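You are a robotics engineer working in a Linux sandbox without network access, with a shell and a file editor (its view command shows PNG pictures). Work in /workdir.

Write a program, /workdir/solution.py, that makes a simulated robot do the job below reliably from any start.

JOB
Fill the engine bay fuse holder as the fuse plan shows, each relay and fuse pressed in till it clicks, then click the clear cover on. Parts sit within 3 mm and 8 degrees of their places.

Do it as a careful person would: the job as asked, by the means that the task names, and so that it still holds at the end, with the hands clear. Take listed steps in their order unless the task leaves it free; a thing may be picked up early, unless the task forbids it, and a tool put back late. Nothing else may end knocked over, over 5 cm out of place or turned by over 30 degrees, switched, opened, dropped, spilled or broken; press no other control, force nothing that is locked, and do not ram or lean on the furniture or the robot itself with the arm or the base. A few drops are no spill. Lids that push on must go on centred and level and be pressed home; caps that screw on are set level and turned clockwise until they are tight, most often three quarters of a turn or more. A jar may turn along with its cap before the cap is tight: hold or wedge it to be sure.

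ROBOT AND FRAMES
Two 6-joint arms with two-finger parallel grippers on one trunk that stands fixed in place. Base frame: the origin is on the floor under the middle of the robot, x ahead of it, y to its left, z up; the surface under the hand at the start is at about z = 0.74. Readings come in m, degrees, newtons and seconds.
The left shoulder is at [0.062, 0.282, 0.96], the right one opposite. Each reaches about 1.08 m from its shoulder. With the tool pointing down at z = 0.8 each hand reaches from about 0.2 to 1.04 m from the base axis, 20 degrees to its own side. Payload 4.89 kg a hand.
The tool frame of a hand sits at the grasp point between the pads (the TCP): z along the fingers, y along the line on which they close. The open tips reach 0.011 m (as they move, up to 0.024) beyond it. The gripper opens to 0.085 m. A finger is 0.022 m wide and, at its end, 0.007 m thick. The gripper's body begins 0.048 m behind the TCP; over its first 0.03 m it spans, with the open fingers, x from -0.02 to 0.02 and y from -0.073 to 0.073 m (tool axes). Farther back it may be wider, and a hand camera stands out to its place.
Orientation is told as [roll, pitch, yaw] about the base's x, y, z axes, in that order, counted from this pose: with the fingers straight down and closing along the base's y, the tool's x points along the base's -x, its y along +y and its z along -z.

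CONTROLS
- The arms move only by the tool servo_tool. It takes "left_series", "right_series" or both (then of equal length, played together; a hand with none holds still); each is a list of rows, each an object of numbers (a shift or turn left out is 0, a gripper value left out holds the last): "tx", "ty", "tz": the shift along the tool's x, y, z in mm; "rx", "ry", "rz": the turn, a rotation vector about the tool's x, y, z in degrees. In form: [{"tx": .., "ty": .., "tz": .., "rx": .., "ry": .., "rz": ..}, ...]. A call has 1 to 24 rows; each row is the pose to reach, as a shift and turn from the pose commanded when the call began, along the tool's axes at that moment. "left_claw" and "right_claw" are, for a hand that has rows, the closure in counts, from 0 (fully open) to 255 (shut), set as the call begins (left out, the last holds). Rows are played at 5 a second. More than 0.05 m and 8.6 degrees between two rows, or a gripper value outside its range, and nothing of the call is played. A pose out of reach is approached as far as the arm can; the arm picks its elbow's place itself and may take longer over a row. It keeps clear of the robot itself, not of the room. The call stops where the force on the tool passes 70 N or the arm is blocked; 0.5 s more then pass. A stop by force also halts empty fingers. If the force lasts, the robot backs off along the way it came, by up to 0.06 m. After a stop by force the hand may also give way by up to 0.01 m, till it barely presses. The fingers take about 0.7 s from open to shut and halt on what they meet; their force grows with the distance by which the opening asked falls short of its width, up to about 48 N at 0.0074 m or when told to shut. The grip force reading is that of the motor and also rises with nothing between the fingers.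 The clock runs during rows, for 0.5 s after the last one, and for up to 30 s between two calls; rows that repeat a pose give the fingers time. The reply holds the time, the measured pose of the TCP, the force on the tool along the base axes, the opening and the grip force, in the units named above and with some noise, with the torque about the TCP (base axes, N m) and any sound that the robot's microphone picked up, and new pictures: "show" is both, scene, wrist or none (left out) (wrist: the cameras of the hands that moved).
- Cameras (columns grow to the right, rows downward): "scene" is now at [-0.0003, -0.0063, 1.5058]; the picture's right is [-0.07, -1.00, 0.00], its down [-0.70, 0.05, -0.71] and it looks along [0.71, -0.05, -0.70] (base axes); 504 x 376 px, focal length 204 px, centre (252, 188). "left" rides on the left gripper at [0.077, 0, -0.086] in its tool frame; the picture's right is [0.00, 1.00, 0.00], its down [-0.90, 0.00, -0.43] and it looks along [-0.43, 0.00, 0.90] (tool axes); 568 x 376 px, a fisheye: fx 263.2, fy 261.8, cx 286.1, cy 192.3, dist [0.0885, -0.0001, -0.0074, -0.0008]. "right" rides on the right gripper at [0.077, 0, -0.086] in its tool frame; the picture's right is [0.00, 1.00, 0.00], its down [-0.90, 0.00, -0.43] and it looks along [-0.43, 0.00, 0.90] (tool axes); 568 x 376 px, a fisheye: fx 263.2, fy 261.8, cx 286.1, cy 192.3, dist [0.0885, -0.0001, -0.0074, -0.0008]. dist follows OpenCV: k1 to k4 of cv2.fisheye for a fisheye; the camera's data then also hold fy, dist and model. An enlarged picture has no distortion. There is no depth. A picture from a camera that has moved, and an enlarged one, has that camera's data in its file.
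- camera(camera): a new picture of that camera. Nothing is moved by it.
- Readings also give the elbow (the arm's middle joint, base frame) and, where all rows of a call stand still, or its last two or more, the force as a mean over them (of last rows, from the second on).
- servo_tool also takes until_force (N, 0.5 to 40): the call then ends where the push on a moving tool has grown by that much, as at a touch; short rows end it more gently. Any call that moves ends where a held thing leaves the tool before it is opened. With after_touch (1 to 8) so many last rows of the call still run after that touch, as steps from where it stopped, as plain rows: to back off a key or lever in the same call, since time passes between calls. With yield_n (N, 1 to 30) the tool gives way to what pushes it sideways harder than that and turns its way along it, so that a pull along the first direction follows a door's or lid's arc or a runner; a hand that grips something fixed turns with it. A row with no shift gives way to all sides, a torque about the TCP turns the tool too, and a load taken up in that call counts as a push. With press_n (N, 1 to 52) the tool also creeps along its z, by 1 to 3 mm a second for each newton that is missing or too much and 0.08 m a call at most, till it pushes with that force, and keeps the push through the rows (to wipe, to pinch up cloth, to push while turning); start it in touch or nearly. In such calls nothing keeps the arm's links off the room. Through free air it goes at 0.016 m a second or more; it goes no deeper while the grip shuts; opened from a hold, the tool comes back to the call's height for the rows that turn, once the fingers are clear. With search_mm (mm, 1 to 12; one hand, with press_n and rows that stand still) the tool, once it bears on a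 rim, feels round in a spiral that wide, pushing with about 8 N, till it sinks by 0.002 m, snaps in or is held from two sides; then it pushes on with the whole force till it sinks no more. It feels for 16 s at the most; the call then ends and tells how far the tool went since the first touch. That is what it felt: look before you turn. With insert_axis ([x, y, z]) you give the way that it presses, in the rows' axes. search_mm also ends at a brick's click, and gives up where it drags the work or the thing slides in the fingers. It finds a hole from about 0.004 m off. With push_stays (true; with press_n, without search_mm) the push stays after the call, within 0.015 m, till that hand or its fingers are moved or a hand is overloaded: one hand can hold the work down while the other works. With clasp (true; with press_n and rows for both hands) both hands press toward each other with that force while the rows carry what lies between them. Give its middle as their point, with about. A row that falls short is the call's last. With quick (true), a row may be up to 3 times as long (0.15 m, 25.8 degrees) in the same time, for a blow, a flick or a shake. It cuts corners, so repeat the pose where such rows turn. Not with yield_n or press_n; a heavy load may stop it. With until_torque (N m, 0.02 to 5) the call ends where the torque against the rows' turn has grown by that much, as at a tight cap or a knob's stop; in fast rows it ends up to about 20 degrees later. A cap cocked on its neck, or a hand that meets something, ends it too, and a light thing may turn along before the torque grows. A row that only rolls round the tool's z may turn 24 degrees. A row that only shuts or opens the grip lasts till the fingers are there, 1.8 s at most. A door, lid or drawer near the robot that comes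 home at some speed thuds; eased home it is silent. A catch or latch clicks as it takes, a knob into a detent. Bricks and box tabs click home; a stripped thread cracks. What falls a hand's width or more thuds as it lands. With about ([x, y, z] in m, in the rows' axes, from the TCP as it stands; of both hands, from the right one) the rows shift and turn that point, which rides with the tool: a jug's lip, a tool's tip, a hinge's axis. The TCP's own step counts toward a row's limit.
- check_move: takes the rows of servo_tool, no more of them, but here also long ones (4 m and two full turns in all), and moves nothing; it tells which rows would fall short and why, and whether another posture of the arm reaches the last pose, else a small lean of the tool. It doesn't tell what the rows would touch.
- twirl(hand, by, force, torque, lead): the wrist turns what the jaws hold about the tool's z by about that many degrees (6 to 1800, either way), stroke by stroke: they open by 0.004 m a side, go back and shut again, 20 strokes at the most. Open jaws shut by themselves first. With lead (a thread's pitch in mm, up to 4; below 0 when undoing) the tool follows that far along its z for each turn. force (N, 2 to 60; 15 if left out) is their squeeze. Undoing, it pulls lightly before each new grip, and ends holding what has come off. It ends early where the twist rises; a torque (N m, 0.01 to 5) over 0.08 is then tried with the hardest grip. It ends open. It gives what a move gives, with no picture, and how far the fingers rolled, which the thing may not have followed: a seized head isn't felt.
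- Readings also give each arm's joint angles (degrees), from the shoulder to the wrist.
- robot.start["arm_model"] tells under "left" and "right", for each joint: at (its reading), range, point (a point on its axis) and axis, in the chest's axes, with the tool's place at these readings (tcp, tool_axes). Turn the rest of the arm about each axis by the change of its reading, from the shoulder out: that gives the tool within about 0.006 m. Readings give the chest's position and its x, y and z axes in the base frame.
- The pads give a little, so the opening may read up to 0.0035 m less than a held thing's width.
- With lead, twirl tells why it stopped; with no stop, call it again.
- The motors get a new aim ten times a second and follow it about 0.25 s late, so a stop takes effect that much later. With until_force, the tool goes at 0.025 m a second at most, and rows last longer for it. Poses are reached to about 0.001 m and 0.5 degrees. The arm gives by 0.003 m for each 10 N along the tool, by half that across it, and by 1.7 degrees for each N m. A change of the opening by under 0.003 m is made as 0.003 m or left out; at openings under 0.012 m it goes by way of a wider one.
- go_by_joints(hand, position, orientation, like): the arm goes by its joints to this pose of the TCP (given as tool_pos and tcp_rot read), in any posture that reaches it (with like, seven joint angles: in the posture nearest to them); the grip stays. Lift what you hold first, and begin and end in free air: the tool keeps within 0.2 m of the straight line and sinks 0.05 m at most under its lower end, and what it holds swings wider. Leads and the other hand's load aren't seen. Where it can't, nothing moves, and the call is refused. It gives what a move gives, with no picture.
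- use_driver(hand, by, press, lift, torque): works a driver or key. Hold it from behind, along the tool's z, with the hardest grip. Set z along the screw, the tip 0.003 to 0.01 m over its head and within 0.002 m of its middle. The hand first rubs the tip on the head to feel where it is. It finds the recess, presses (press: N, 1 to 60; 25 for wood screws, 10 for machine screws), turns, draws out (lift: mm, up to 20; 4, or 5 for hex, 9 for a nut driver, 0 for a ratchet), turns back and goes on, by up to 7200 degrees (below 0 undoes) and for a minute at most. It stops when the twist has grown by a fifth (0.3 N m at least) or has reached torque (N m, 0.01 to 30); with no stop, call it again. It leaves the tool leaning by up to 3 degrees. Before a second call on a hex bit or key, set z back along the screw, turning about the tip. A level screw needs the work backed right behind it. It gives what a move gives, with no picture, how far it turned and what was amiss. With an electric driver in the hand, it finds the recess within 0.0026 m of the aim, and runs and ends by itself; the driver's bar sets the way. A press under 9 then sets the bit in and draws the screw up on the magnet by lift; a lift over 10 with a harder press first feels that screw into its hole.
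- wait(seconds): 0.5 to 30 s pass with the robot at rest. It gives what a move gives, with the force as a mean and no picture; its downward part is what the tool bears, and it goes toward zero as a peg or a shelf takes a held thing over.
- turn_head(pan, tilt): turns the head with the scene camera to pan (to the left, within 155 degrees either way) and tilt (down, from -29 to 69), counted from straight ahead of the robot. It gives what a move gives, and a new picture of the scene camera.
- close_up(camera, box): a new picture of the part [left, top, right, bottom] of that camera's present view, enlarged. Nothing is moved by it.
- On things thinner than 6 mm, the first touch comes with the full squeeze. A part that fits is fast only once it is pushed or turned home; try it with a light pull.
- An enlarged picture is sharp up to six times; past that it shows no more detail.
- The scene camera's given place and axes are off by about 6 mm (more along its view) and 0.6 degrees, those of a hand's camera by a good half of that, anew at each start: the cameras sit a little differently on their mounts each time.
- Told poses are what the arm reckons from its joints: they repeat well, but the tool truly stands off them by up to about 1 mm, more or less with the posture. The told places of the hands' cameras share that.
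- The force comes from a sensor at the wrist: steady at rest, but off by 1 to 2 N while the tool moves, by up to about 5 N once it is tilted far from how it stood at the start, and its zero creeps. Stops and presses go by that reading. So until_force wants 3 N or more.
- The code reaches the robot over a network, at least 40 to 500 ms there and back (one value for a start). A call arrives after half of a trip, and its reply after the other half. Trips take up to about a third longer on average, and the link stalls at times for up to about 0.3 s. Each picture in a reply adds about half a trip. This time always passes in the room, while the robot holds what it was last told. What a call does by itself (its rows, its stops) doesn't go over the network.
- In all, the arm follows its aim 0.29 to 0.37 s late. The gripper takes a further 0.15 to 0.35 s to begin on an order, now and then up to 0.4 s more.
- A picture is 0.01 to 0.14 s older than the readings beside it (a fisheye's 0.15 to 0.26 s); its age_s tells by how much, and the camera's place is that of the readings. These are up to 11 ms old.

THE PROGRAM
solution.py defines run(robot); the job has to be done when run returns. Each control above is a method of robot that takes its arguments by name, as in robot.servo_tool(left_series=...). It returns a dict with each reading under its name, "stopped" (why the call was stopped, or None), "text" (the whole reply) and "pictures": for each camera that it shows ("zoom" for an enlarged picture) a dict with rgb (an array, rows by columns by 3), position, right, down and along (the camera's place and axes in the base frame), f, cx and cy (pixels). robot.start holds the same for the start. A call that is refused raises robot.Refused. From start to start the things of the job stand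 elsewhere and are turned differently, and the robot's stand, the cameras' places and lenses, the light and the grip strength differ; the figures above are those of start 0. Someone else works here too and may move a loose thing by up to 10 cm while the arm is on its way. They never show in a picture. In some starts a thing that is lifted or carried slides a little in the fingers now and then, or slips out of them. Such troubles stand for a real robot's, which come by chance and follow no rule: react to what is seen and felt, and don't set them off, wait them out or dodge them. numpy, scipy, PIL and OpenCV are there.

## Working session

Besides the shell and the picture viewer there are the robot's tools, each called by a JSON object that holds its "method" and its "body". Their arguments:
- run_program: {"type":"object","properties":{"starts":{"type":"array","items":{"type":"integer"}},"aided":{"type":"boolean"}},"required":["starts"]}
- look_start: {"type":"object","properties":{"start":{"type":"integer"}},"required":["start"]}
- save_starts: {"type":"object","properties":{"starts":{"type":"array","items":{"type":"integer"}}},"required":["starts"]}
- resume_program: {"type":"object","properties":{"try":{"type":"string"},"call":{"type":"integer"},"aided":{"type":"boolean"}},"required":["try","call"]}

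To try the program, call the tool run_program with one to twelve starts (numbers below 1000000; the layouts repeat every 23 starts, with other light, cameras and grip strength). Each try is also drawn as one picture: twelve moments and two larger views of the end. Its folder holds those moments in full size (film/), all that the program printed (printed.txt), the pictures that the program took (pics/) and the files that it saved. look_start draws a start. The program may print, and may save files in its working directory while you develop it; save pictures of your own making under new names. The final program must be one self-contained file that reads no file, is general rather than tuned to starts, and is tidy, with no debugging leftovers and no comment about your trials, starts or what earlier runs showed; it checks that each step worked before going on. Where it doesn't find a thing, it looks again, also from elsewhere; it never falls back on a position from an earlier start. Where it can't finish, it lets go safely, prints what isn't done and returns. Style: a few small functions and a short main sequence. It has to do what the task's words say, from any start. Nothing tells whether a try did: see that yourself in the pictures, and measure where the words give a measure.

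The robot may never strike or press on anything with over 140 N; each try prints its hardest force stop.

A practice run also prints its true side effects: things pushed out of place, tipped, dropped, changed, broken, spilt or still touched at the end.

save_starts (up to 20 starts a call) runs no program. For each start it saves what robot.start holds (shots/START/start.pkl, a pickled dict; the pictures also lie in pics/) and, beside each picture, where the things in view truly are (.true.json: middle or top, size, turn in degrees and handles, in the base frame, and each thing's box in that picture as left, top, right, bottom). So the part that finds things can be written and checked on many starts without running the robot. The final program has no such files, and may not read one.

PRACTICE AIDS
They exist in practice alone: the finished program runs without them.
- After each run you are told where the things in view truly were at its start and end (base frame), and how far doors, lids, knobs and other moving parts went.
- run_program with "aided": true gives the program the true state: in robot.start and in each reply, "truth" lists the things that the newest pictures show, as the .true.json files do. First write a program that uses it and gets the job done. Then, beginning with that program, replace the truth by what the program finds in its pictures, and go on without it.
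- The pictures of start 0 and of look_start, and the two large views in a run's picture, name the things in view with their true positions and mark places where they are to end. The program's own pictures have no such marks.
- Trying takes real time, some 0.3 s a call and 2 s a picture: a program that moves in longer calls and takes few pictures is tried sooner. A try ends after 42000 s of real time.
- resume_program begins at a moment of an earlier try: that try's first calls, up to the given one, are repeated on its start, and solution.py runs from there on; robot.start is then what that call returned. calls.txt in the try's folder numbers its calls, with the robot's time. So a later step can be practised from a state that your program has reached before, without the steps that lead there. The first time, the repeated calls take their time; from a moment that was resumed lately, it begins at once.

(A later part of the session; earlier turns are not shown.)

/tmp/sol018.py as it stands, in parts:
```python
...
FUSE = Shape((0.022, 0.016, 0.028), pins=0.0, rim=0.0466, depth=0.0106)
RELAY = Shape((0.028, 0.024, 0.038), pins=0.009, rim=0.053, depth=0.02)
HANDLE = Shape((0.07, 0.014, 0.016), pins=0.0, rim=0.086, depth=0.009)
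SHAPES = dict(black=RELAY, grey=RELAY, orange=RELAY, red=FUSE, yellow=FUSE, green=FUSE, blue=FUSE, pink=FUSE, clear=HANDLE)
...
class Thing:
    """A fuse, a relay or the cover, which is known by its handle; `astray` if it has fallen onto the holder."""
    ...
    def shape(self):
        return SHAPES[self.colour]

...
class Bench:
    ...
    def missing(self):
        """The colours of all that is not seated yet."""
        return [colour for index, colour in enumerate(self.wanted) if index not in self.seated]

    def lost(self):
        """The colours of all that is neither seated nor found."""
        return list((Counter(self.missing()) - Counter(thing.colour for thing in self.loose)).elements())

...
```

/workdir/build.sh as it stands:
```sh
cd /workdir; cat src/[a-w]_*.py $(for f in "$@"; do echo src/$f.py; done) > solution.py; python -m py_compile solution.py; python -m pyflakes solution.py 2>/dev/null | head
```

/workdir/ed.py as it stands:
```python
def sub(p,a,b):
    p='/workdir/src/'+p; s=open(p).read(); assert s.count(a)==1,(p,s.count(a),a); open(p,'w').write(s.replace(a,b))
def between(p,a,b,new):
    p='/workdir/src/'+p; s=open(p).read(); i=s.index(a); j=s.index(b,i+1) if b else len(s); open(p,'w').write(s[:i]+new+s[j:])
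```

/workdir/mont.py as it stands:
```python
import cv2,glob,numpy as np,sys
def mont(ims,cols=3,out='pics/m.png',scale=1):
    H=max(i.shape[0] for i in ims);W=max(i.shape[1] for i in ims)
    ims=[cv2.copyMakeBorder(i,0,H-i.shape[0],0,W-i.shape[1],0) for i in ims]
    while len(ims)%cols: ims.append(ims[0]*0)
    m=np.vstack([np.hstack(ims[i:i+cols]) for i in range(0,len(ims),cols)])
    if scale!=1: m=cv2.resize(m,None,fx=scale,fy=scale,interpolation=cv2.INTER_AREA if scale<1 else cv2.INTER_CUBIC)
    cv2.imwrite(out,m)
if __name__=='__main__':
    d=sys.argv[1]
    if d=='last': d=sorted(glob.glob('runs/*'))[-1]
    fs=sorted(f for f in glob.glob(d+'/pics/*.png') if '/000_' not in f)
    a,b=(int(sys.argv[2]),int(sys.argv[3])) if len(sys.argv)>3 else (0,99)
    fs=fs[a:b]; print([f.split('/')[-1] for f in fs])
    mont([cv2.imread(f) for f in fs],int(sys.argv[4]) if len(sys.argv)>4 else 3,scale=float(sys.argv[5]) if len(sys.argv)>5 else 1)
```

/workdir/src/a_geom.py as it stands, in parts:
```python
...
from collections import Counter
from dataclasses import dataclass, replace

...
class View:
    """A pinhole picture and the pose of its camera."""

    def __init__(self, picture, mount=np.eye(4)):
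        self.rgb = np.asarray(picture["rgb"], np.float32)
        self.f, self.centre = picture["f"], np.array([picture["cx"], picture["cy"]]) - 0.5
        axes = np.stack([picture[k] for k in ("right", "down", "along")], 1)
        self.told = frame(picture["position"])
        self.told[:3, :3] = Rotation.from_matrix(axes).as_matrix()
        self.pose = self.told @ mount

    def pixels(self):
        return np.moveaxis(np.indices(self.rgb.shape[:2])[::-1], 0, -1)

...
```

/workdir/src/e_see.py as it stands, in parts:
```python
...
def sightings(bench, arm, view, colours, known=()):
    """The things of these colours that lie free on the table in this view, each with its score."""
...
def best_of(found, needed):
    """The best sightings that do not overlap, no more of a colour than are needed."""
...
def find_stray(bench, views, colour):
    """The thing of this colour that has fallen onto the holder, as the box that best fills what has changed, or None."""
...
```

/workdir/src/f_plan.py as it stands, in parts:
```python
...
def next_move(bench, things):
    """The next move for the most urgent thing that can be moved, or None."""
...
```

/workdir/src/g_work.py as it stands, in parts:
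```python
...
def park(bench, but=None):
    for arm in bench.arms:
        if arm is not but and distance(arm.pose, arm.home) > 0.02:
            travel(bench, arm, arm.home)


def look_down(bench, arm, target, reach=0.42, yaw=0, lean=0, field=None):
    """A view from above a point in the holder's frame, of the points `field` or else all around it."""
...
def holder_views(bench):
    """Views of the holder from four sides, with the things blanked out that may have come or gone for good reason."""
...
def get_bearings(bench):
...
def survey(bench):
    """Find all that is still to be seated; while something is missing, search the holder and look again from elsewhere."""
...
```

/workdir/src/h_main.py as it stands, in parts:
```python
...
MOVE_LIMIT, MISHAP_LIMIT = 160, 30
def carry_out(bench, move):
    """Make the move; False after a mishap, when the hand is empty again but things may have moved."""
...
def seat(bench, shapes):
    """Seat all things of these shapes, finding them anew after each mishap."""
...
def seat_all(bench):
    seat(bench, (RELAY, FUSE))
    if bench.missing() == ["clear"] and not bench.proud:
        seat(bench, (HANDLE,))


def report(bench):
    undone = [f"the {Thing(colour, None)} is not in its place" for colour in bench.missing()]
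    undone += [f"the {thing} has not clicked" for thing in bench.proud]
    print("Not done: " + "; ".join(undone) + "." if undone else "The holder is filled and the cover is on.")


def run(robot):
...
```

```bash
cd /workdir && cat src/f_plan.py src/g_work.py
```

```text
# ---------------------------------------------------------------- planning

SLACK = 0.01
BACK = frame((0, 0, -0.04))
SQUARE_ON = np.array([sign * axis for axis in np.eye(3) for sign in (1, -1)])
ACROSS_THICKNESS = SQUARE_ON[2:4]


@dataclass
class Move:
    """One pick and place; `grip` is the tool's pose in the thing's frame, `seat` the place of the plan that it fills."""
    arm: Arm
    thing: Thing
    grip: np.ndarray
    goal: np.ndarray
    seat: int = None
    gripped: bool = False

    @property
    def width(self):
        return round(np.abs(self.grip[:3, 1]) @ self.thing.shape.size, 4)

    @property
    def least_width(self):
        """A thing that is gripped askew may turn till one of its faces lies flat on the pad."""
        return min(side for side, share in zip(self.thing.shape.size, self.grip[:3, 1]) if abs(share) > 0.05 or self.thing.astray)

    @property
    def opening(self):
        return min(OPEN, self.width + SLACK * (2 if self.thing.astray else 1))

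    @property
    def load(self):
        return inverse(self.grip) @ self.thing.solids


def grips(shape, ups, closings, sunk=0.0, slide=0.0):
    """Grips, plainest first, that keep the fingertips off the floor whichever of the directions `ups` points up."""
    middle = -np.sum(ups, 0) / np.linalg.norm(np.sum(ups, 0))
    for tilt, closing in itertools.product((0, 8, -8, 15, -15, 22, -22, 30, -30, 40, -40), closings):
        along = middle * np.cos(np.radians(tilt)) + np.cross(closing, middle) * np.sin(np.radians(tilt))
        if np.abs(np.dot(ups, closing)).max() > 0.5 or np.dot(ups, along).max() > -0.49:
            continue
        across = np.cross(closing, along)
        tip = UP * (abs(closing[2]) < 0.99) * shape.pins / 2 + 0.002 * along + slide * across
        for up in ups:
            floor = sunk + 0.0025 - np.abs(up) @ shape.size / 2
            tip += up * max(0, floor + FINGER * abs(across @ up) - tip @ up)
        grip = frame(tip - tip_length(np.abs(closing) @ shape.size) * along)
        grip[:3, :3] = np.stack([across, closing, along], 1)
        yield grip


def any_grips(thing):
    """Grips from above on a thing that lies anyhow: deep and square ones first, then shallow and skewed ones."""
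    shape, up = thing.shape, thing.pose[2, :3]
    if shape is HANDLE:
        yield from itertools.chain(grips(shape, [UP], ACROSS_THICKNESS), grips(shape, [UP], SQUARE_ON[:2]))
        return
    level = np.cross(up, np.eye(3)[np.abs(up).argmin()])
    closings = Rotation.from_rotvec(np.outer(np.arange(0, 360, 15), up), degrees=True).apply(level / np.linalg.norm(level))
    skews = np.round(np.degrees(np.arccos(np.clip(np.abs(closings).max(1), 0, 1))) / 15)
    height = np.abs(up) @ shape.size
    depths = np.arange(height / 2 + 0.002, 0.004, -0.003) if thing.astray else [height]
    for depth, skew, slide in itertools.product(depths, range(5), (0, 0.004, -0.004, 0.008, -0.008)):
        yield from grips(shape, [up], closings[skews == skew], max(0, height - depth - 0.0025), slide)


def aloft(tool, load=(), height=0.088):
    """The tool raised till the fingers and their load are this high over the table."""
    return raised(tool, max(0, TABLE + height - lowest(tool @ np.array([*hand_boxes(0), *load]))))


def workable(move, pose, obstacles):
    """Can the arm come to, hold and leave the thing at this pose?"""
    tool = pose @ move.grip
    if not move.arm.reaches([tool, tool @ BACK, aloft(tool @ BACK), aloft(tool, move.load)]):
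        return False
    way = np.array([tool, tool @ frame((0, 0, -0.02)), tool @ BACK, raised(tool, 0.03), aloft(tool, move.load)])
    return (clearance(tool @ hand_boxes(move.least_width), obstacles, 0.001) > 0.0005
            and clearance(way[:, None] @ hand_boxes(move.opening), obstacles, 0.001) > 0.0005)


def can_pick(bench, move, pose, obstacles):
    """Is the grip workable, and not one that has failed there before?"""
    tool = pose @ move.grip
    return workable(move, pose, obstacles) and not any(distance(tool, old) < 0.003 and angle(tool, old) < 5 for old in bench.failed)


def insertions(bench, thing, obstacles):
    """The ways to hold the thing that work at one of its seats."""
    shape = thing.shape
    holds = grips(shape, [UP], ACROSS_THICKNESS, 0 if shape is HANDLE else shape.depth)
    moves = [Move(arm, thing, grip, pose, seat) for grip in holds for arm in bench.nearest_arms(thing.pose)
             for seat, pose in bench.seats(thing, arm.holder)]
    return [move for move in moves if workable(move, move.goal, obstacles)]


def regrips(bench, thing, pose, holds, attitude, obstacles):
    """Moves that take the thing from this pose by one of the grips and set it on free table in this attitude."""
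    holds = list(holds)
    for arm in bench.nearest_arms(pose):
        moves = (Move(arm, thing, grip, pose) for grip in holds)
        moves = list(itertools.islice((move for move in moves if can_pick(bench, move, pose, obstacles)), 5))
        for there in itertools.islice(bench.spots(thing, attitude, (pose[:3, 3] + 2 * bench.holder[:3, 3]) / 3), 180 if moves else 0):
            yield from itertools.islice((replace(move, goal=there.pose) for move in moves if workable(move, there.pose, obstacles)), 1)


def shortest_start(bench, thing, pose, endings, obstacles):
    """The first of the fewest moves that bring the thing from this pose to one of the endings, or None."""
    if quarter_turns(pose) == 0:
        return next((move for move in endings if can_pick(bench, move, pose, obstacles)), None)
    attitude = np.eye(4) if quarter_turns(pose) == 1 else frame(roll=90)
    holds = grips(thing.shape, np.round([pose[2, :3], attitude[2, :3]]), SQUARE_ON)
    return next((move for move in regrips(bench, thing, pose, holds, attitude, obstacles)
                 if shortest_start(bench, thing, move.goal, endings, obstacles)), None)


def shift(bench, thing, endings, obstacles):
    """A move that only brings the thing to a better place, or None."""
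    attitude = np.eye(4) if thing.shape is HANDLE else thing.pose
    return next((move for move in regrips(bench, thing, thing.pose, any_grips(thing), attitude, obstacles)
                 if thing.astray or shortest_start(bench, thing, move.goal, endings, obstacles)), None)


def quarter_turns(pose):
    """How often a thing has to be tipped over to stand upright."""
    return round(1 - pose[2, 2])


def rank(bench, thing):
    """What lies on the holder goes first, then what a filled holder would hem in, then the relays, then the fuses."""
    x, y, _ = apply(inverse(bench.holder), thing.pose[:3, 3])
    hemmed_in = (x > 0.03 and abs(y) < 0.25) or clearance(thing.boxes(), bench.holder @ HOLDER, 0.025) < 0.025
    return 0 if thing.astray else 1 if hemmed_in else 2 if thing.shape is RELAY else 3


def next_move(bench, things):
    """The next move for the most urgent thing that can be moved, or None."""
    front = bench.holder @ frame((-0.2, 0, 0))
    options = [(thing, direct) for thing in things for direct in (True, False) if not (direct and thing.astray)]
    options.sort(key=lambda o: (rank(bench, o[0]), not o[1], quarter_turns(o[0].pose), distance(o[0].pose, front)))
    for thing, direct in options:
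        obstacles = bench.obstacles(thing)
        endings = insertions(bench, thing, obstacles)
        move = shortest_start(bench, thing, thing.pose, endings, obstacles) if direct else shift(bench, thing, endings, obstacles)
        if move:
            return move
    return None


# ---------------------------------------------------------------- getting about and looking

def route(bench, arm, goal, solids, load, but):
    """Poses that lead over everything to above the goal, a load as low as may be, by way of the table's front if need be."""
    obstacles = [solid for solid in bench.obstacles(but) if clearance(aloft(arm.pose, load) @ solids, solid) > 0.003]
    heights = np.arange(0.025, 0.12, 0.009) if len(load) else (0.088, 0.115)
    for height, detour in sorted(itertools.product(heights, range(3)), key=lambda way: way[0] + 0.025 * way[1]):
        start, end = aloft(arm.pose, load, height), aloft(goal, load, height)
        front = [frame((bench.holder[0, 3] - 0.16 - pose[0, 3], 0, 0)) @ pose for pose in (start, end)]
        upright = [aloft(tool_pose(pose[:3, 3], heading(pose[:3, 1]) - 90), load, height) for pose in front]
        stops = [arm.drawn_in(pose) for pose in [start] + arm.through([start, *([], front, upright)[detour], end])]
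        fine = np.array(arm.through(stops, 0.01, 4))
        if arm.reaches(fine, spare=0) and clearance(fine[:, None] @ solids, obstacles, 0.004) > 0.003:
            return stops[:1] + arm.through(stops)
    raise Blocked(f"the {arm.name} arm has no free way")


def travel(bench, arm, goal, gap=None, load=(), but=None):
    """Rise, go across and come down to a pose; `load` is what the hand holds of the thing `but`."""
    arm.aim, way = arm.pose, route(bench, arm, goal, np.array([*hand_boxes(gap or arm.gap), *load]), load, but)
    arm.go(arm.line(arm.aim, way[0], 0.02) + way + way[-1:] + arm.line(way[-1], goal, 0.02) + [goal] * 2, gap)
    if distance(arm.pose, goal) > 0.001 or angle(arm.pose, goal) > 0.6:
        arm.aim = arm.pose
        arm.go([goal] * 3)


def park(bench, but=None):
    for arm in bench.arms:
        if arm is not but and distance(arm.pose, arm.home) > 0.02:
            travel(bench, arm, arm.home)


def look_down(bench, arm, target, reach=0.42, yaw=0, lean=0, field=None):
    """A view from above a point in the holder's frame, of the points `field` or else all around it."""
    park(bench, but=arm)
    target = apply(bench.holder, target)
    away = heading(target - arm.shoulder)
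    for pitch in range(lean, 55, 5):
        pose = frame(target, away, -pitch) @ tool_pose((0, 0, 0), yaw - away) @ frame(-CAMERA - reach * np.array([-0.15, 0, 0.99]))
        if arm.reaches([pose]) and clearance(pose @ hand_boxes(OPEN), bench.obstacles()) > 0.005:
            travel(bench, arm, pose, OPEN)
            around = [(-0.55, -0.95, 1), (0.55, 0.1, 1)] if reach > 0.3 else [(-0.5, -0.6, 1), (0.5, 0.2, 1)]
            return arm.look(apply(arm.pose @ arm.lens, around) if field is None else field)
    raise Blocked(f"the {arm.name} arm cannot look at {target.round(2)}")


def holder_views(bench):
    """Views of the holder from four sides, with the things blanked out that may have come or gone for good reason."""
    cover_only = bench.missing() == ["clear"]
    x, y = (0.13, 0.22) if cover_only else (0.085, 0.135)
    field = apply(bench.holder @ box((-x, x), (-y, y), (0.04, 0.07)), CORNERS)
    views = [look_down(bench, arm, (ahead, arm.side * aside, 0.05), 0.32, 0, lean, field)
             for arm in bench.arms for ahead, aside, lean in ((0.04, 0.16, 0), (0, 0.02, 25))]
    known = [solid for thing in bench.loose for solid in thing.boxes(0.01)]
    known += [] if cover_only else [thing.boxes(0.0015)[0] for thing in bench.seated.values()]
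    for view in views:
        view.blank = view.covered(known)
    return views


def look_ahead(bench, pan):
    """Find the card and the holder with the head camera, and read the plan."""
    wide = bench.robot.turn_head(pan=pan, tilt=36)["pictures"]["scene"]
    middle = apply(frame(yaw=pan), (0.95, 0, TABLE))
    view = zoom(bench.robot, "scene", wide, apply(frame(middle) @ box((-0.2, 0.2), (-0.38, 0.38), (0, 0.21)), CORNERS))
    bench.card, match_of_card = locate_card(view, middle + [0.1, 0, 0], (0.15, 0.35), 0.008, np.arange(-32, 33, 4))
    if match_of_card < 0.04:
        raise Blocked("the plan is not in view")
    bench.wanted = read_plan(view, bench.card) + ["clear"]
    bench.holder = locate_sockets(view, locate_body(view, middle - [0.08, 0, 0], (0.12, 0.3))[0], 0.05, 12)


def measure_holder(bench, arm):
    """Find the holder and the card as this arm reckons them, and how its camera sits."""
    view = look_down(bench, arm, (0.1, 0, 0))
    bench.holder = locate_sockets(view, bench.holder, 0.05, 6)
    views = [look_down(bench, arm, (0, arm.side * y, 0.047), reach, yaw, lean)
             for y, reach, yaw, lean in ((0, 0.26, 0, 15), (0.03, 0.2, 90, 0), (0.03, 0.2, -90, 0), (0.03, 0.17, 0, 35))]
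    arm.mount, arm.holder, misfit = calibrate(views, bench.holder)
    if misfit > 0.0006:
        raise Blocked(f"the {arm.name} hand does not see the sockets clearly")
    arm.holder[2, 3] = TABLE
    bench.holder, view.pose = arm.holder, view.told @ arm.mount
    bench.card, _ = locate_card(view, bench.card[:3, 3], (0.028, 0.024), 0.004, heading(bench.card[:, 0]) + np.array([-2, 0, 2]))


def get_bearings(bench):
    for arm in bench.arms:
        arm.go(arm.line(arm.aim, arm.home))
    for pan in (0, 10, -10):
        try:
            look_ahead(bench, pan)
            for arm in bench.arms:
                measure_holder(bench, arm)
            return
        except Blocked as trouble:
            print(f"Looking again: {trouble}.")
            park(bench)
    raise Blocked("the holder and its plan were not found")


def survey(bench):
    """Find all that is still to be seated; while something is missing, search the holder and look again from elsewhere."""
    needed, known, found = bench.missing(), bench.loose, []
    for far, near, inner, outer in ((0.1, -0.09, 0.14, 0.44), (0.15, -0.03, 0.03, 0.3)):
        for arm in bench.arms:
            for x, y in ((far, inner), (far, outer), (near, outer), (near, inner)):
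                view = look_down(bench, arm, (x, arm.side * y, 0))
                found += sightings(bench, arm, view, dict.fromkeys(needed), known)
        bench.loose = best_of(found, needed)
        if bench.lost() and bench.reference:
            views = holder_views(bench)
            bench.loose += [stray for colour in dict.fromkeys(bench.lost()) if (stray := find_stray(bench, views, colour))]
        if not bench.lost():
            return


def in_sight(bench, eye, thing):
    """Is the thing seen from above and with nothing in the way?"""
    sight = eye - thing.pose[:3, 3]
    beam = [frame(thing.pose[:3, 3] + share * sight) @ box(*[(-0.011, 0.011)] * 3) for share in np.linspace(0.12, 0.8, 9)]
    return sight[2] > 0.62 * np.linalg.norm(sight) and clearance(beam, bench.obstacles(thing)) > 0


def inspect(bench, move):
    """Correct the thing's pose by a close look, from where the approach begins if it can be seen from there."""
    arm, thing = move.arm, move.thing
    ready = thing.pose @ move.grip @ BACK
    field = [corner for solid in thing.boxes(0.022) for corner in apply(solid, CORNERS)]
    if in_sight(bench, apply(ready, CAMERA), thing):
        travel(bench, arm, ready, move.opening)
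        view = arm.look(field)
    else:
        view = look_down(bench, arm, apply(inverse(bench.holder), thing.pose[:3, 3]), 0.22, field=field)
    found = [pair for pair in sightings(bench, arm, view, [thing.colour], [thing]) if distance(pair[0].pose, thing.pose) < 0.02]
    if not found:
        raise Blocked(f"the {thing} is not where it was")
    thing.pose = best_of(found, [thing.colour])[0].pose


# ---------------------------------------------------------------- moving things

def lower(arm, goal):
    """Go toward a pose, the last of the way slowly, and stop at a touch."""
    near = raised(goal, min(0.008, arm.aim[2, 3] - goal[2, 3]))
    arm.play(arm.line(arm.aim, near, 0.005) + arm.line(near, goal, 0.0015) + [goal], until_force=5)


def press(arm, forces, **options):
    """Push straight down with the hardest grip, more and more firmly, and tell whether it clicked."""
    for force in forces:
        down = (arm.aim[:3, :3].T @ -UP).tolist()
        if "snap" in arm.play([arm.aim] * 6, gap=0, press_n=force, insert_axis=down, **options)["text"]:
            return True
    return False


def let_go(move):
    arm = move.arm
    arm.play([arm.aim] * 2, move.opening)
    arm.play(arm.line(arm.aim, arm.aim @ BACK, 0.012))


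def holding(move):
    return move.gripped and move.least_width - 0.0028 < move.arm.gap < move.opening - 0.007


def height_over_goal(move):
    return (move.arm.pose @ inverse(move.grip))[2, 3] - move.goal[2, 3]


def pick(bench, move):
    """Look once more from close by and grip the thing; False if it lies otherwise than was planned for."""
    arm, thing = move.arm, move.thing
    planned = thing.pose
    park(bench, but=arm)
    if not thing.astray:
        inspect(bench, move)
    if distance(thing.pose, planned) > 0.004 or angle(thing.pose, planned) > 8 or not workable(move, thing.pose, bench.obstacles(thing)):
        return False
    tool = thing.pose @ move.grip
    if distance(arm.pose, tool @ BACK) > 0.02:
        travel(bench, arm, tool @ BACK, move.opening)
    touched = arm.play(arm.through([arm.aim, tool @ frame((0, 0, -0.035)), tool], 0.005) + [tool], until_force=7)["stopped"]
    if touched and distance(arm.pose, tool) > 0.003:
        raise Blocked(f"the fingers met something at the {thing}")
    move.grip = move.grip @ frame((inverse(tool) @ arm.pose)[:3, 3] * [1, 0, 1])
    arm.play([arm.aim] * 2, gap=0 if thing.shape is HANDLE else move.least_width - 0.004)
    move.gripped = True
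    if not holding(move):
        raise Blocked(f"the fingers did not close on the {thing}")
    return True


def carry(bench, move, height):
    """Bring the thing over its goal and lower it till it touches."""
    travel(bench, move.arm, raised(move.goal @ move.grip, height), load=move.load, but=move.thing)
    lower(move.arm, raised(move.goal @ move.grip, -0.002))
    if not holding(move):
        raise Blocked(f"the {move.thing} has left the fingers")


def set_down(bench, move):
    carry(bench, move, 0.025)
    if height_over_goal(move) > 0.005 and not move.thing.astray:
        raise Blocked(f"something is in the way of the {move.thing}")
    move.thing.pose = move.goal
    let_go(move)


def push_home(move):
    """Press on the thing's top with the shut fingertips, and tell whether it is home then."""
    arm, tool = move.arm, move.goal @ move.grip
    fingertip = apply(tool, (-FINGER * np.sign(round(tool[2, 0], 1)), 0, tip_length(0)))
    touch = frame(apply(move.goal, UP * move.thing.shape.size[2] / 2) - fingertip) @ tool
    arm.go(arm.line(arm.aim, raised(touch, 0.02), 0.01) + [raised(touch, 0.02)] * 4, gap=0)
    lower(arm, touch)
    home = press(arm, (30, 42, 52)) or arm.pose[2, 3] < touch[2, 3] + 0.001
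    arm.play(arm.line(arm.aim, raised(touch, 0.03), 0.012))
    return home


def insert(bench, move):
    """Put the thing into its seat and press it till it clicks, in the fingers or else with their tips."""
    arm, thing, depth = move.arm, move.thing, move.thing.shape.depth
    carry(bench, move, depth + 0.008)
    clicked = press(arm, (14,))
    if not clicked and height_over_goal(move) > depth - 0.003:
        clicked = press(arm, (14,), search_mm=4)
        if not clicked and height_over_goal(move) > depth - 0.003:
            raise Blocked(f"the {thing} does not enter its seat")
    clicked = clicked or press(arm, (24, 34, 44, 52))
    let_go(move)
    if not clicked and not push_home(move):
        bench.proud.append(thing)
    bench.loose.remove(thing)
    thing.pose, bench.seated[move.seat] = move.goal, thing


def put_back(bench, move):
    """After a mishap, set what is still held down where it came from, and open the fingers."""
    if holding(move):
        try:
            carry(bench, replace(move, goal=move.thing.pose), 0.025)
        except Blocked:
            lower(move.arm, raised(move.arm.aim, TABLE - lowest(move.arm.aim @ move.load)))
    if move.gripped:
        move.arm.play([move.arm.aim] * 2, move.opening)
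```

```bash
cd /workdir && cat src/h_main.py src/x_log.py src/y_drop.py src/y_slip.py; cat t_real.py t_mock.py; cat ed.py; ls runs | tail -40
```

```text
# ---------------------------------------------------------------- the job

MOVE_LIMIT, MISHAP_LIMIT = 160, 30


def carry_out(bench, move):
    """Make the move; False after a mishap, when the hand is empty again but things may have moved."""
    tool = move.thing.pose @ move.grip
    try:
        if pick(bench, move):
            (set_down if move.seat is None else insert)(bench, move)
        else:
            bench.failed.append(tool)
        return True
    except Blocked as trouble:
        print(f"Looking again: {trouble}.")
        bench.failed.append(tool)
        put_back(bench, move)
        return False


def seat(bench, shapes):
    """Seat all things of these shapes, finding them anew after each mishap."""
    bench.reference, mishaps = holder_views(bench), 0
    for _ in range(MOVE_LIMIT):
        move = next_move(bench, [thing for thing in bench.loose if thing.shape in shapes])
        if not move or mishaps == MISHAP_LIMIT:
            return
        if not carry_out(bench, move) or move.thing.astray:
            mishaps += 1
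            survey(bench)


def seat_all(bench):
    seat(bench, (RELAY, FUSE))
    if bench.missing() == ["clear"] and not bench.proud:
        seat(bench, (HANDLE,))


def report(bench):
    undone = [f"the {Thing(colour, None)} is not in its place" for colour in bench.missing()]
    undone += [f"the {thing} has not clicked" for thing in bench.proud]
    print("Not done: " + "; ".join(undone) + "." if undone else "The holder is filled and the cover is on.")


def run(robot):
    bench = Bench(robot)
    try:
        get_bearings(bench)
        survey(bench)
        seat_all(bench)
        park(bench)
    except (Blocked, robot.Refused) as trouble:
        print(f"Stopped: {trouble}.")
    report(bench)


import pickle,time
LOG=[]; LAST={}; LINE=[]; TXT=[]
def note(*a): LINE.append(' '.join(f'{1000*x:.1f}' if isinstance(x,float) else str(x) for x in a))
def flush():
    if LINE: TXT.append(' | '.join(LINE)); del LINE[:]
class Tap:
    def __init__(s,r): s.r=r; s.start=r.start; s.Refused=r.Refused; s.n=0
    def __getattr__(s,k):
        def f(**kw):
            rep=getattr(s.r,k)(**kw); s.n+=1
            if 'truth' in rep and rep.get('pictures'): LAST['truth']=rep['truth']
            LAST['rep']=rep
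            if rep.get('stopped') and 'until_force' not in kw or 'left the tool' in str(rep.get('stopped')): note('STOP',s.n,str(rep['stopped'])[:60])
            if 'thud' in rep.get('text',''): note('THUD',s.n)
            return rep
        return f
def keep(tag,view,arm=None,**kw):
    d=dict(vars(view)); 'blank' in d and d.update(blank=cv2.imencode('.png',view.blank.astype(np.uint8))[1]); d['rgb']=cv2.imencode('.png',view.rgb.astype(np.uint8))[1]
    LOG.append(dict(tag=tag,view=d,truth=LAST.get('truth'),arm=arm and arm.name,tool=arm and arm.pose,gap=arm and arm.gap,n=LAST['bench'].robot.n,**kw))
def things_of(truth):
    return [Thing(o['name'].split()[0],frame(o['centre'],o['yaw'],0,o.get('tilt',0))) for o in truth or [] if 'relay' in o['name'] or 'cartridge' in o['name']]
def wrap(f):
    old=globals()[f.__name__[1:]]; globals()[f.__name__[1:]]=lambda *a,**k:f(old,*a,**k)
def state(b): return dict(holder=b.holder,card=b.card,wanted=b.wanted,seated={i:(t.colour,t.pose) for i,t in b.seated.items()},loose=[(t.colour,t.pose) for t in b.loose],arms={a.name:(a.mount,a.holder) for a in b.arms})
@wrap
def _sightings(old,bench,arm,view,colours,known=()):
    r=old(bench,arm,view,colours,known)
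    keep(LAST.get('tag','survey'),view,arm,colours=list(colours),known=[(t.colour,t.pose) for t in known],found=[(t.colour,t.pose,s) for t,s in r],state=state(bench))
    if LAST.get('tag')=='inspect': note('s',*[f'{s:.2f}' for _,s in r])
    return r
@wrap
def _inspect(old,bench,move):
    thing=move.thing; LAST['tag']='inspect'; p=thing.pose
    try: old(bench,move)
    finally: LAST['tag']='survey'
    note('seen',distance(p,thing.pose),round(angle(p,thing.pose)))
    T=[t for t in things_of(LAST.get('truth')) if t.colour==thing.colour and distance(t.pose,thing.pose)<0.02]
    if T and (distance(T[0].pose,thing.pose)>0.002 or angle(T[0].pose,thing.pose)>6): note('ERR',distance(T[0].pose,thing.pose),round(angle(T[0].pose,thing.pose)))
@wrap
def _read_plan(old,view,card):
    keep('scene',view); return old(view,card)
@wrap
def _calibrate(old,views,guess):
    m,h,e=old(views,guess)
    for v in views: keep('cal',v,guess=guess)
    note('cal',guess[:2,3].round(3),h[:3,3].round(4),round(heading(h[:,0]),2).item().__repr__(),e); flush(); return m,h,e
@wrap
def _survey(old,bench):
    flush(); old(bench); note(bench.robot.n,'survey',len(bench.loose),'of',len(bench.missing())); flush()
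    LOG.append(dict(tag='bench',n=bench.robot.n,**state(bench)))
@wrap
def _carry_out(old,bench,move):
    flush(); LOG.append(dict(tag='bench',n=bench.robot.n,**state(bench))); LAST['move']=move
    note(bench.robot.n,move.arm.name[0],move.thing.colour,'I%d'%move.seat if move.seat is not None else 'R' if move.thing.astray else 'S' if abs(move.goal[2,2]-move.thing.pose[2,2])<.1 else 'T',round(np.degrees(np.arccos(min(1,-(move.thing.pose@move.grip)[2,2])))))
    r=old(bench,move)
    if not r: note('MISHAP')
    return r
@wrap
def _lower(old,arm,goal):
    old(arm,goal); note('low',height_over_goal(LAST['move']),'g',arm.gap-LAST['move'].width)
@wrap
def _press(old,arm,forces,**o):
    for f in forces:
        r=old(arm,(f,),**o); note('srch' if o else f'p{f}',height_over_goal(LAST['move']),'*'*r)
        if r: return True
    return False
@wrap
def _get_bearings(old,bench):
    LAST['bench']=bench; old(bench)
@wrap
def _run(old,robot):
    try: old(Tap(robot))
    finally:
        flush(); open('log.txt','w').write('\n'.join(TXT)+'\n'); pickle.dump(LOG,open('out.pkl','wb'))
        print(len(TXT),'lines',sum('MISHAP' in t for t in TXT),'mishaps',sum('left the tool' in t for t in TXT),'slips')
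@wrap
def _travel(old,bench,arm,goal,*a,**k):
    if distance(arm.aim,arm.pose)>0.002 or angle(arm.aim,arm.pose)>0.7: note('off',distance(arm.aim,arm.pose),f'{angle(arm.aim,arm.pose):.1f}')
    old(bench,arm,goal,*a,**k)
_go=Arm.go
def go(self,poses,gap=None):
    try: _go(self,poses,gap)
    finally:
        if distance(self.pose,poses[-1])>0.004: note('short',self.robot.n,((self.pose-poses[-1])[:3,3]*1000).round(),f'{angle(self.pose,poses[-1]):.1f}',len(poses),'at',self.pose[:3,3].round(3))
        if distance(self.pose,poses[-1])>0.02: TXT.append('TEXT '+LAST['rep']['text'].replace('\n',' '))
Arm.go=go

@wrap
def _holder_views(old,bench):
    r=old(bench)
    for v in r: keep('holder',v,state=state(bench))
    return r
@wrap
def _find_stray(old,bench,views,colour):
    t=time.process_time(); r=old(bench,views,colour)
    LOG.append(dict(tag='stray',n=bench.robot.n,colour=colour,pose=r and r.pose))
    note('stray',colour,r and (apply(inverse(bench.holder),r.pose[:3,3])*1000).round(),r and r.pose[2,:3].round(2),round(time.process_time()-t))
    return r

RNG=[]; DROPPED=set(); COUNT=[0]
@wrap
def _insert(old,bench,move):
    if not RNG: RNG.append(np.random.default_rng(int(bench.card[0,3]*1e5)))
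    rng=RNG[0]; cover=move.thing.shape is HANDLE
    if id(move.thing) in DROPPED or LAST.get('just') or (rng.random()>0.6 and not cover):
        LAST['just']=False; return old(bench,move)
    for _ in range(50):
        if cover: s=rng.uniform(0.4,1); p=s*move.goal[:3,3]+(1-s)*move.thing.pose[:3,3]; yaw=rng.uniform(-25,25)
        else: p=apply(bench.holder,(rng.uniform(-0.08,move.goal[0,3]-bench.holder[0,3]+0.005),np.clip(move.goal[1,3]-bench.holder[1,3]+rng.normal(0,0.03),-0.11,0.11),0)); yaw=rng.uniform(-45,45)
        pose=frame((*p[:2],move.goal[2,3]),yaw)@frame(-move.goal[:3,3])@move.goal
        tool=next((t for h in np.arange(0.052,0.12,0.009) if clearance((t:=aloft(pose@move.grip,move.load,h))@np.array([*hand_boxes(move.width),*move.load]),bench.obstacles(move.thing))>0.003),None)
        if tool is not None and move.arm.reaches([tool,raised(tool,0.03)]): break
    travel(bench,move.arm,tool,load=move.load,but=move.thing)
    note('DROP',(apply(inverse(bench.holder),(tool@inverse(move.grip))[:3,3])*1000).round())
    move.arm.play([tool]*2,move.opening); move.gripped=False; LAST['just']=True; LAST['dropped']=move.thing
    raise Blocked('test drop')
@wrap
def _survey(old,bench):
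    thing=LAST.pop('dropped',None); move=LAST.get('move')
    if thing is not None:
        flush(); bench.loose.remove(thing); r=find_stray(bench,holder_views(bench),thing.colour)
        if r: bench.loose.append(r); return
    elif move is not None and move.thing.astray and move.thing.pose is move.goal:
        thing=move.thing; view=look_down(bench,move.arm,apply(inverse(bench.holder),thing.pose[:3,3])+[0.04,0,0])
        found=[p for p in sightings(bench,move.arm,view,[thing.colour]) if distance(p[0].pose,thing.pose)<0.05]
        if found:
            bench.loose.remove(thing); bench.loose+=best_of(found,[thing.colour]); note('landed',distance(found[0][0].pose,thing.pose),found[0][0].pose[2,:3].round(1)); return
    old(bench)
MISHAP_LIMIT=60
def run(robot):
    robot=Tap(robot)
    st=dict(robot.start); st['pictures']={k:robot.camera(camera=k)['pictures'][k] for k in ('left','right')}
    robot.start=st
    arm=Arm(robot,'right'); tool=arm.pose
    def pink():
        robot.close_up(camera='scene',box=[200,150,300,230])
        return [(o['centre'],o['yaw'],o.get('tilt')) for o in LAST['truth'] if 'pink' in o['name'] and abs(o['centre'][1]+0.125)>0.003]
    print(tool[:3,3].round(4),arm.gap,pink())
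    r=arm.play([tool]*2,gap=GAP); print(r['time_s'],arm.gap,r['right_finger_force'],pink())
    up=raised(tool,0.075)
    goal=frame((0.818,-0.015,up[2,3]))@frame(yaw=-90)@frame(-tool[:3,3])@tool
    if not arm.reaches(goal): goal=frame((0.818,-0.015,up[2,3]))@frame(yaw=90)@frame(-tool[:3,3])@tool
    for k in range(4):
        a,b=(up,goal) if k%2==0 else (goal,up)
        r=arm.play(arm.line(arm.aim,a,0.02)+[a]+arm.line(a,b)+[b]*3)
        print(k,r['time_s'],r['stopped'],arm.pose[:3,3].round(3),arm.gap,r['right_finger_force'],pink())
        if r['stopped']: robot.wait(seconds=1); print(pink()); break
GAP=0
# replays the planner on the layouts as first surveyed in logged runs
from t_mock import *
import t_mock
for pat in sys.argv[1:]:
  for name,L in outs(pat):
    e=next(e for e in L if e['tag']=='bench'); b=bench_from(e)
    for a in b.arms: a.pose=a.aim=a.home
    RNG[:]=[np.random.default_rng(0)]; N[0]=0; t=time.time()
    try: seat_all(b); park(b)
    except Blocked as e: print('STOP',e)
    print(name,N[0],round(time.time()-t),'ok' if not b.missing() else ('STUCK',b.holder[1,3],[(u.colour,u.pose[:2,3].round(3).tolist(),round(heading(u.pose[:,0]))) for u in b.loose]),flush=True)
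from dev import *
import dev
PLAN='black black grey orange grey orange red green blue yellow pink blue green pink red yellow pink green clear'.split()
def play(self,poses,gap=None,**o):
    for a,b in zip([self.aim]+list(poses),poses): assert distance(a,b)<0.05 and angle(a,b)<8.6,(distance(a,b),angle(a,b))
    self.pose=self.aim=poses[-1]
    if gap is not None: self.gap=max(gap,CUR[0].width) if CUR else gap
    if 'press_n' in o: return dict(stopped=None,text='snap')
    return dict(stopped=None,text='')
Arm.play=play; CUR=[]
def layout(seed):
    rng=np.random.default_rng(seed); b=Bench(NS(start=dev._start)); hy=rng.choice([-0.07,-0.02,0.03,0.08,0.13])
    b.holder=frame((0.864,hy,TABLE)); b.wanted=PLAN
    while True:
        b.card=frame((rng.uniform(1.0,1.1),hy+rng.uniform(-0.12,0.12),TABLE),rng.uniform(-20,20))
        if clearance(b.card@CARD,b.holder@HOLDER)>0.01: break
    for a in b.arms: a.holder=b.holder; a.pose=a.aim=a.home
    for c in PLAN[::-1][:1]+PLAN[:-1]:
        for _ in range(5000):
            if c=='clear': p=(rng.uniform(0.8,1.0),hy-rng.uniform(0.2,0.45)); att=frame()
            elif SHAPES[c] is RELAY: p=(rng.uniform(0.61,0.87),hy-rng.uniform(-0.05,0.52)); att=frame(roll=90)
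            else: p=(rng.uniform(0.63,1.05),hy+rng.uniform(-0.1,0.52)); att=frame(roll=90)
            t=Thing(c,None).resting(p,frame(yaw=rng.uniform(-180,180))@att)
            if clearance(t.boxes(),np.concatenate([b.holder@HOLDER,b.card@CARD]))>0.002 and (not b.loose or clearance(t.boxes(),np.concatenate([u.boxes() for u in b.loose]))>0.015): break
        b.loose.append(t)
    return b,rng
Arm.look=lambda self,p:None; View.covered=lambda *a:None
dev.holder_views=lambda b:[]
def fake_sightings(bench,arm,view,colours,known): return [(Thing(known[0].colour,noisy(known[0].pose)),1)]
dev.sightings=fake_sightings
def noisy(pose):
    if RNG[0].random()<0.7: return pose
    p=pose[:3,3]; return frame(p+[*RNG[0].normal(0,0.0007,2),0],RNG[0].normal(0,1))@frame(-p)@pose
def fake_inspect(bench,arm,thing):
    if RNG[0].random()<0.7: return
    p=thing.pose[:3,3]; thing.pose=frame(p+[*RNG[0].normal(0,0.0007,2),0],RNG[0].normal(0,1))@frame(-p)@thing.pose
dev.survey=lambda b:None; RNG=[]
old=dev.carry_out; N=[0]
def co(b,m): CUR[:]=[m]; N[0]+=1; r=old(b,m); CUR[:]=[]; return r
dev.carry_out=co
if __name__=='__main__':
  for seed in range(int(sys.argv[1]),int(sys.argv[2])):
    b,rng=layout(seed); RNG[:]=[rng]; N[0]=0; t=time.time()
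    try: seat_all(b); park(b)
    except Blocked as e: print('STOP',e)
    print(seed,N[0],round(time.time()-t),'ok' if not b.missing() else ('STUCK',b.holder[1,3],[(u.colour,u.pose[:2,3].round(3).tolist(),round(heading(u.pose[:,0]))) for u in b.loose]),flush=True)
def sub(p,a,b):
    p='/workdir/src/'+p; s=open(p).read(); assert s.count(a)==1,(p,s.count(a),a); open(p,'w').write(s.replace(a,b))
def between(p,a,b,new):
    p='/workdir/src/'+p; s=open(p).read(); i=s.index(a); j=s.index(b,i+1) if b else len(s); open(p,'w').write(s[:i]+new+s[j:])
003_start0
004_start0
005_start0
006_start0
007_start0
008_start0
009_start0
010_start0
011_start0
011_start1
012_start0
013_start0
014_start0
015_start1
015_start2
015_start3
015_start4
015_start5
015_start6
016_start0
016_start1
016_start2
016_start3
016_start4
016_start5
017_start0
017_start10
017_start11
017_start24
017_start28
017_start4
017_start6
017_start7
017_start8
017_start9
018_start0
018_start11
018_start4
018_start9
019_start9
```

```bash
cd /workdir && cat dev.py; sh build.sh; (timeout 560 python t_real.py '017_*' '016_start[1235]' > /tmp/real.txt 2>&1 &) ; timeout 560 python t_mock.py 0 14 > /tmp/mock.txt 2>&1; cat /tmp/real.txt /tmp/mock.txt
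```

```text
import glob,pickle,sys,time,os
src=''.join(open(f).read() for f in sorted(glob.glob('/workdir/src/[a-w]_*.py')))
exec(compile(src,'sol','exec'))
from mont import mont
def V(d):
    v=View.__new__(View); v.__dict__.update(d); v.rgb=v.rgb.astype(np.float32); return v
def outs(pat): return [(f.split('/')[-2],pickle.load(open(f,'rb'))) for f in sorted(glob.glob(f'/workdir/runs/{pat}/out.pkl'))]
def VV(e):
    v=View.__new__(View); v.__dict__.update(e['view']); v.rgb=cv2.imdecode(e['view']['rgb'],1).astype(np.float32)
    if 'blank' in e['view']: v.blank=cv2.imdecode(e['view']['blank'],0)>0
    return v
def things_of(truth):
    return [Thing(o['name'].split()[0],frame(o['centre'],o['yaw'],0,o.get('tilt',0))) for o in truth or [] if 'relay' in o['name'] or 'cartridge' in o['name']]
def bgr(v,g=1): return (255*(np.clip(v.rgb,0,255)/255)**g).astype(np.uint8)[...,::-1].copy()
def draw(im,v,b,col=(0,255,255)):
    p=v.project(apply(b,CORNERS))
    for i in range(8):
        for j in range(i):
            if np.abs(CORNERS[i]-CORNERS[j]).sum()==2: cv2.line(im,tuple((p[i]*16).astype(int)),tuple((p[j]*16).astype(int)),col,1,cv2.LINE_AA,4)
from types import SimpleNamespace as NS
_start=pickle.load(open('/workdir/shots/0/start.pkl','rb'))
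def bench_from(st):
    b=Bench(NS(start=_start)); b.holder,b.card,b.wanted=st['holder'],st['card'],st['wanted']
    b.seated={i:Thing(*t) for i,t in st['seated'].items()}; b.loose=[Thing(*t) for t in st['loose']]
    for a in b.arms: a.mount,a.holder=st['arms'][a.name]
    return b
def tone_of(e):
    b=bench_from(e['state']); v=VV(e); got={}
    global against_table
    old=against_table
    def spy(view,bare): got['t']=old(view,bare); return got['t']
    against_table=spy
    sightings(b,NS(pose=e['tool'],gap=e['gap']),v,[]); against_table=old
    return v,got['t']
017_start0 43 5 ok
017_start10 45 5 ok
017_start11 45 5 ok
017_start24 42 5 ok
017_start28 41 5 ok
017_start4 46 5 ok
017_start6 41 5 ok
017_start7 43 4 ok
017_start8 41 4 ok
017_start9 43 4 ok
016_start1 45 6 ok
016_start2 43 5 ok
016_start3 43 5 ok
016_start5 41 4 ok
0 42 4 ok
1 42 4 ok
2 43 5 ok
3 39 21 ('STUCK', np.float64(0.13), [('clear', [0.819, -0.178], -8), ('red', [0.991, 0.109], -73)])
4 43 5 ok
5 42 6 ok
6 43 5 ok
7 42 3 ok
8 43 4 ok
9 45 5 ok
10 43 5 ok
11 45 6 ok
12 47 7 ok
13 48 6 ok
```

```bash
cd /workdir && python - <<'E'
from ed import *
sub('a_geom.py','''        self.pose = self.told @ mount

    def pixels''','''        self.pose = self.told @ mount
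        self.blank = np.zeros(self.rgb.shape[:2], bool)

    def pixels''')
sub('a_geom.py','"""A pinhole picture and the pose of its camera."""','"""A pinhole picture, the pose of its camera, and the pixels to leave out when it is compared with another."""')
between('g_work.py','def survey(bench):','def in_sight','''def survey(bench):
    """Find all that is still to be seated; while something is missing, search the holder and look again from elsewhere."""
    needed, known, found = bench.missing(), bench.loose, []
    for far, near, inner, outer in ((0.1, -0.09, 0.14, 0.44), (0.15, -0.03, 0.03, 0.3)):
        for arm, (x, y) in itertools.product(bench.arms, ((far, inner), (far, outer), (near, outer), (near, inner))):
            with suppress(Blocked):
                view = look_down(bench, arm, (x, arm.side * y, 0))
                found += sightings(bench, arm, view, dict.fromkeys(needed), known)
        bench.loose = best_of(found, needed)
        if bench.lost() and bench.reference:
            with suppress(Blocked):
                views = holder_views(bench)
                bench.loose += filter(None, [find_stray(bench, views, colour) for colour in dict.fromkeys(bench.lost())])
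        if not bench.lost():
            return


''')
sub('a_geom.py','from dataclasses','from contextlib import suppress\nfrom dataclasses')
between('h_main.py','MOVE_LIMIT','def carry_out','''MOVE_LIMIT, MISHAP_LIMIT, DEAD_END_LIMIT = 160, 30, 2


''')
between('h_main.py','def seat(bench','def seat_all','''def seat(bench, shapes):
    """Seat all things of these shapes, finding them anew after each mishap and when no move is left."""
    bench.reference, mishaps, dead_ends = holder_views(bench), 0, 0
    for _ in range(MOVE_LIMIT):
        done = not any(SHAPES[colour] in shapes for colour in bench.missing())
        if done or mishaps > MISHAP_LIMIT or dead_ends > DEAD_END_LIMIT:
            return
        move = next_move(bench, [thing for thing in bench.loose if thing.shape in shapes])
        if not move:
            dead_ends += 1
            bench.failed.clear()
            survey(bench)
        elif not carry_out(bench, move) or move.thing.astray:
            mishaps += 1
            survey(bench)


''')
between('h_main.py','def run(robot)',None,'''def run(robot):
    bench = Bench(robot)
    try:
        get_bearings(bench)
        survey(bench)
        seat_all(bench)
    except (Blocked, robot.Refused) as trouble:
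        print(f"Stopped: {trouble}.")
    with suppress(Blocked, robot.Refused):
        park(bench)
    report(bench)
''')
E
cat src/h_main.py; grep -n "DROP" runs/018_start*/log.txt | wc -l; tail -5 runs/019_start9/log.txt
```

```text
# ---------------------------------------------------------------- the job

MOVE_LIMIT, MISHAP_LIMIT, DEAD_END_LIMIT = 160, 30, 2


def carry_out(bench, move):
    """Make the move; False after a mishap, when the hand is empty again but things may have moved."""
    tool = move.thing.pose @ move.grip
    try:
        if pick(bench, move):
            (set_down if move.seat is None else insert)(bench, move)
        else:
            bench.failed.append(tool)
        return True
    except Blocked as trouble:
        print(f"Looking again: {trouble}.")
        bench.failed.append(tool)
        put_back(bench, move)
        return False


def seat(bench, shapes):
    """Seat all things of these shapes, finding them anew after each mishap and when no move is left."""
    bench.reference, mishaps, dead_ends = holder_views(bench), 0, 0
    for _ in range(MOVE_LIMIT):
        done = not any(SHAPES[colour] in shapes for colour in bench.missing())
        if done or mishaps > MISHAP_LIMIT or dead_ends > DEAD_END_LIMIT:
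            return
        move = next_move(bench, [thing for thing in bench.loose if thing.shape in shapes])
        if not move:
            dead_ends += 1
            bench.failed.clear()
            survey(bench)
        elif not carry_out(bench, move) or move.thing.astray:
            mishaps += 1
            survey(bench)


def seat_all(bench):
    seat(bench, (RELAY, FUSE))
    if bench.missing() == ["clear"] and not bench.proud:
        seat(bench, (HANDLE,))


def report(bench):
    undone = [f"the {Thing(colour, None)} is not in its place" for colour in bench.missing()]
    undone += [f"the {thing} has not clicked" for thing in bench.proud]
    print("Not done: " + "; ".join(undone) + "." if undone else "The holder is filled and the cover is on.")


def run(robot):
    bench = Bench(robot)
    try:
        get_bearings(bench)
        survey(bench)
        seat_all(bench)
    except (Blocked, robot.Refused) as trouble:
        print(f"Stopped: {trouble}.")
    with suppress(Blocked, robot.Refused):
        park(bench)
    report(bench)
36tail: cannot open 'runs/019_start9/log.txt' for reading: No such file or directory
```

```bash
cd /workdir && python - <<'E'
from ed import *
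between('h_main.py','def seat_all',None,'''def seat_all(bench):
    """Fill the holder, put the cover on if every part has clicked, and take the hands away in any case."""
    try:
        survey(bench)
        seat(bench, (RELAY, FUSE))
        if bench.missing() == ["clear"] and not bench.proud:
            seat(bench, (HANDLE,))
    finally:
        park(bench)


def report(bench):
    undone = [f"the {Thing(colour, None)} is not in its place" for colour in bench.missing()]
    undone += [f"the {thing} has not clicked" for thing in bench.proud]
    undone += [] if bench.wanted else ["nothing has been seated"]
    print("Not done: " + "; ".join(undone) + "." if undone else "The holder is filled and the cover is on.")


def run(robot):
    bench = Bench(robot)
    try:
        get_bearings(bench)
        seat_all(bench)
    except (Blocked, robot.Refused) as trouble:
        print(f"Stopped: {trouble}.")
    report(bench)
''')
sub('h_main.py','''    except Blocked as trouble:
        print(f"Looking again: {trouble}.")
        bench.failed''','''    except (Blocked, bench.robot.Refused) as trouble:
        print(f"Looking again: {trouble}.")
        bench.failed''')
between('y_drop.py','@wrap\ndef _survey',None,'')
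sub('y_drop.py','rng.random()>0.6','rng.random()>0.3')
sub('y_drop.py','1e5)))','1e5)+1))')
sub('y_drop.py',"LAST['just']=True; LAST['dropped']=move.thing","LAST['just']=move.thing.colour")
sub('y_drop.py',"if id(move.thing) in DROPPED or LAST.get('just') or","if LAST.get('just') or")
E
cat src/y_drop.py; sed -i 's/NS(start=dev._start)/NS(start=dev._start,Refused=KeyError)/' t_mock.py; sed -i 's/NS(start=_start)/NS(start=_start,Refused=KeyError)/' dev.py; timeout 200 python t_mock.py 0 3; sh build.sh x_log y_drop
```

```text
RNG=[]; DROPPED=set(); COUNT=[0]
@wrap
def _insert(old,bench,move):
    if not RNG: RNG.append(np.random.default_rng(int(bench.card[0,3]*1e5)+1))
    rng=RNG[0]; cover=move.thing.shape is HANDLE
    if LAST.get('just') or (rng.random()>0.3 and not cover):
        LAST['just']=False; return old(bench,move)
    for _ in range(50):
        if cover: s=rng.uniform(0.4,1); p=s*move.goal[:3,3]+(1-s)*move.thing.pose[:3,3]; yaw=rng.uniform(-25,25)
        else: p=apply(bench.holder,(rng.uniform(-0.08,move.goal[0,3]-bench.holder[0,3]+0.005),np.clip(move.goal[1,3]-bench.holder[1,3]+rng.normal(0,0.03),-0.11,0.11),0)); yaw=rng.uniform(-45,45)
        pose=frame((*p[:2],move.goal[2,3]),yaw)@frame(-move.goal[:3,3])@move.goal
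        tool=next((t for h in np.arange(0.052,0.12,0.009) if clearance((t:=aloft(pose@move.grip,move.load,h))@np.array([*hand_boxes(move.width),*move.load]),bench.obstacles(move.thing))>0.003),None)
        if tool is not None and move.arm.reaches([tool,raised(tool,0.03)]): break
    travel(bench,move.arm,tool,load=move.load,but=move.thing)
    note('DROP',(apply(inverse(bench.holder),(tool@inverse(move.grip))[:3,3])*1000).round())
    move.arm.play([tool]*2,move.opening); move.gripped=False; LAST['just']=move.thing.colour
    raise Blocked('test drop')
0 42 4 ok
1 42 4 ok
2 43 5 ok
```

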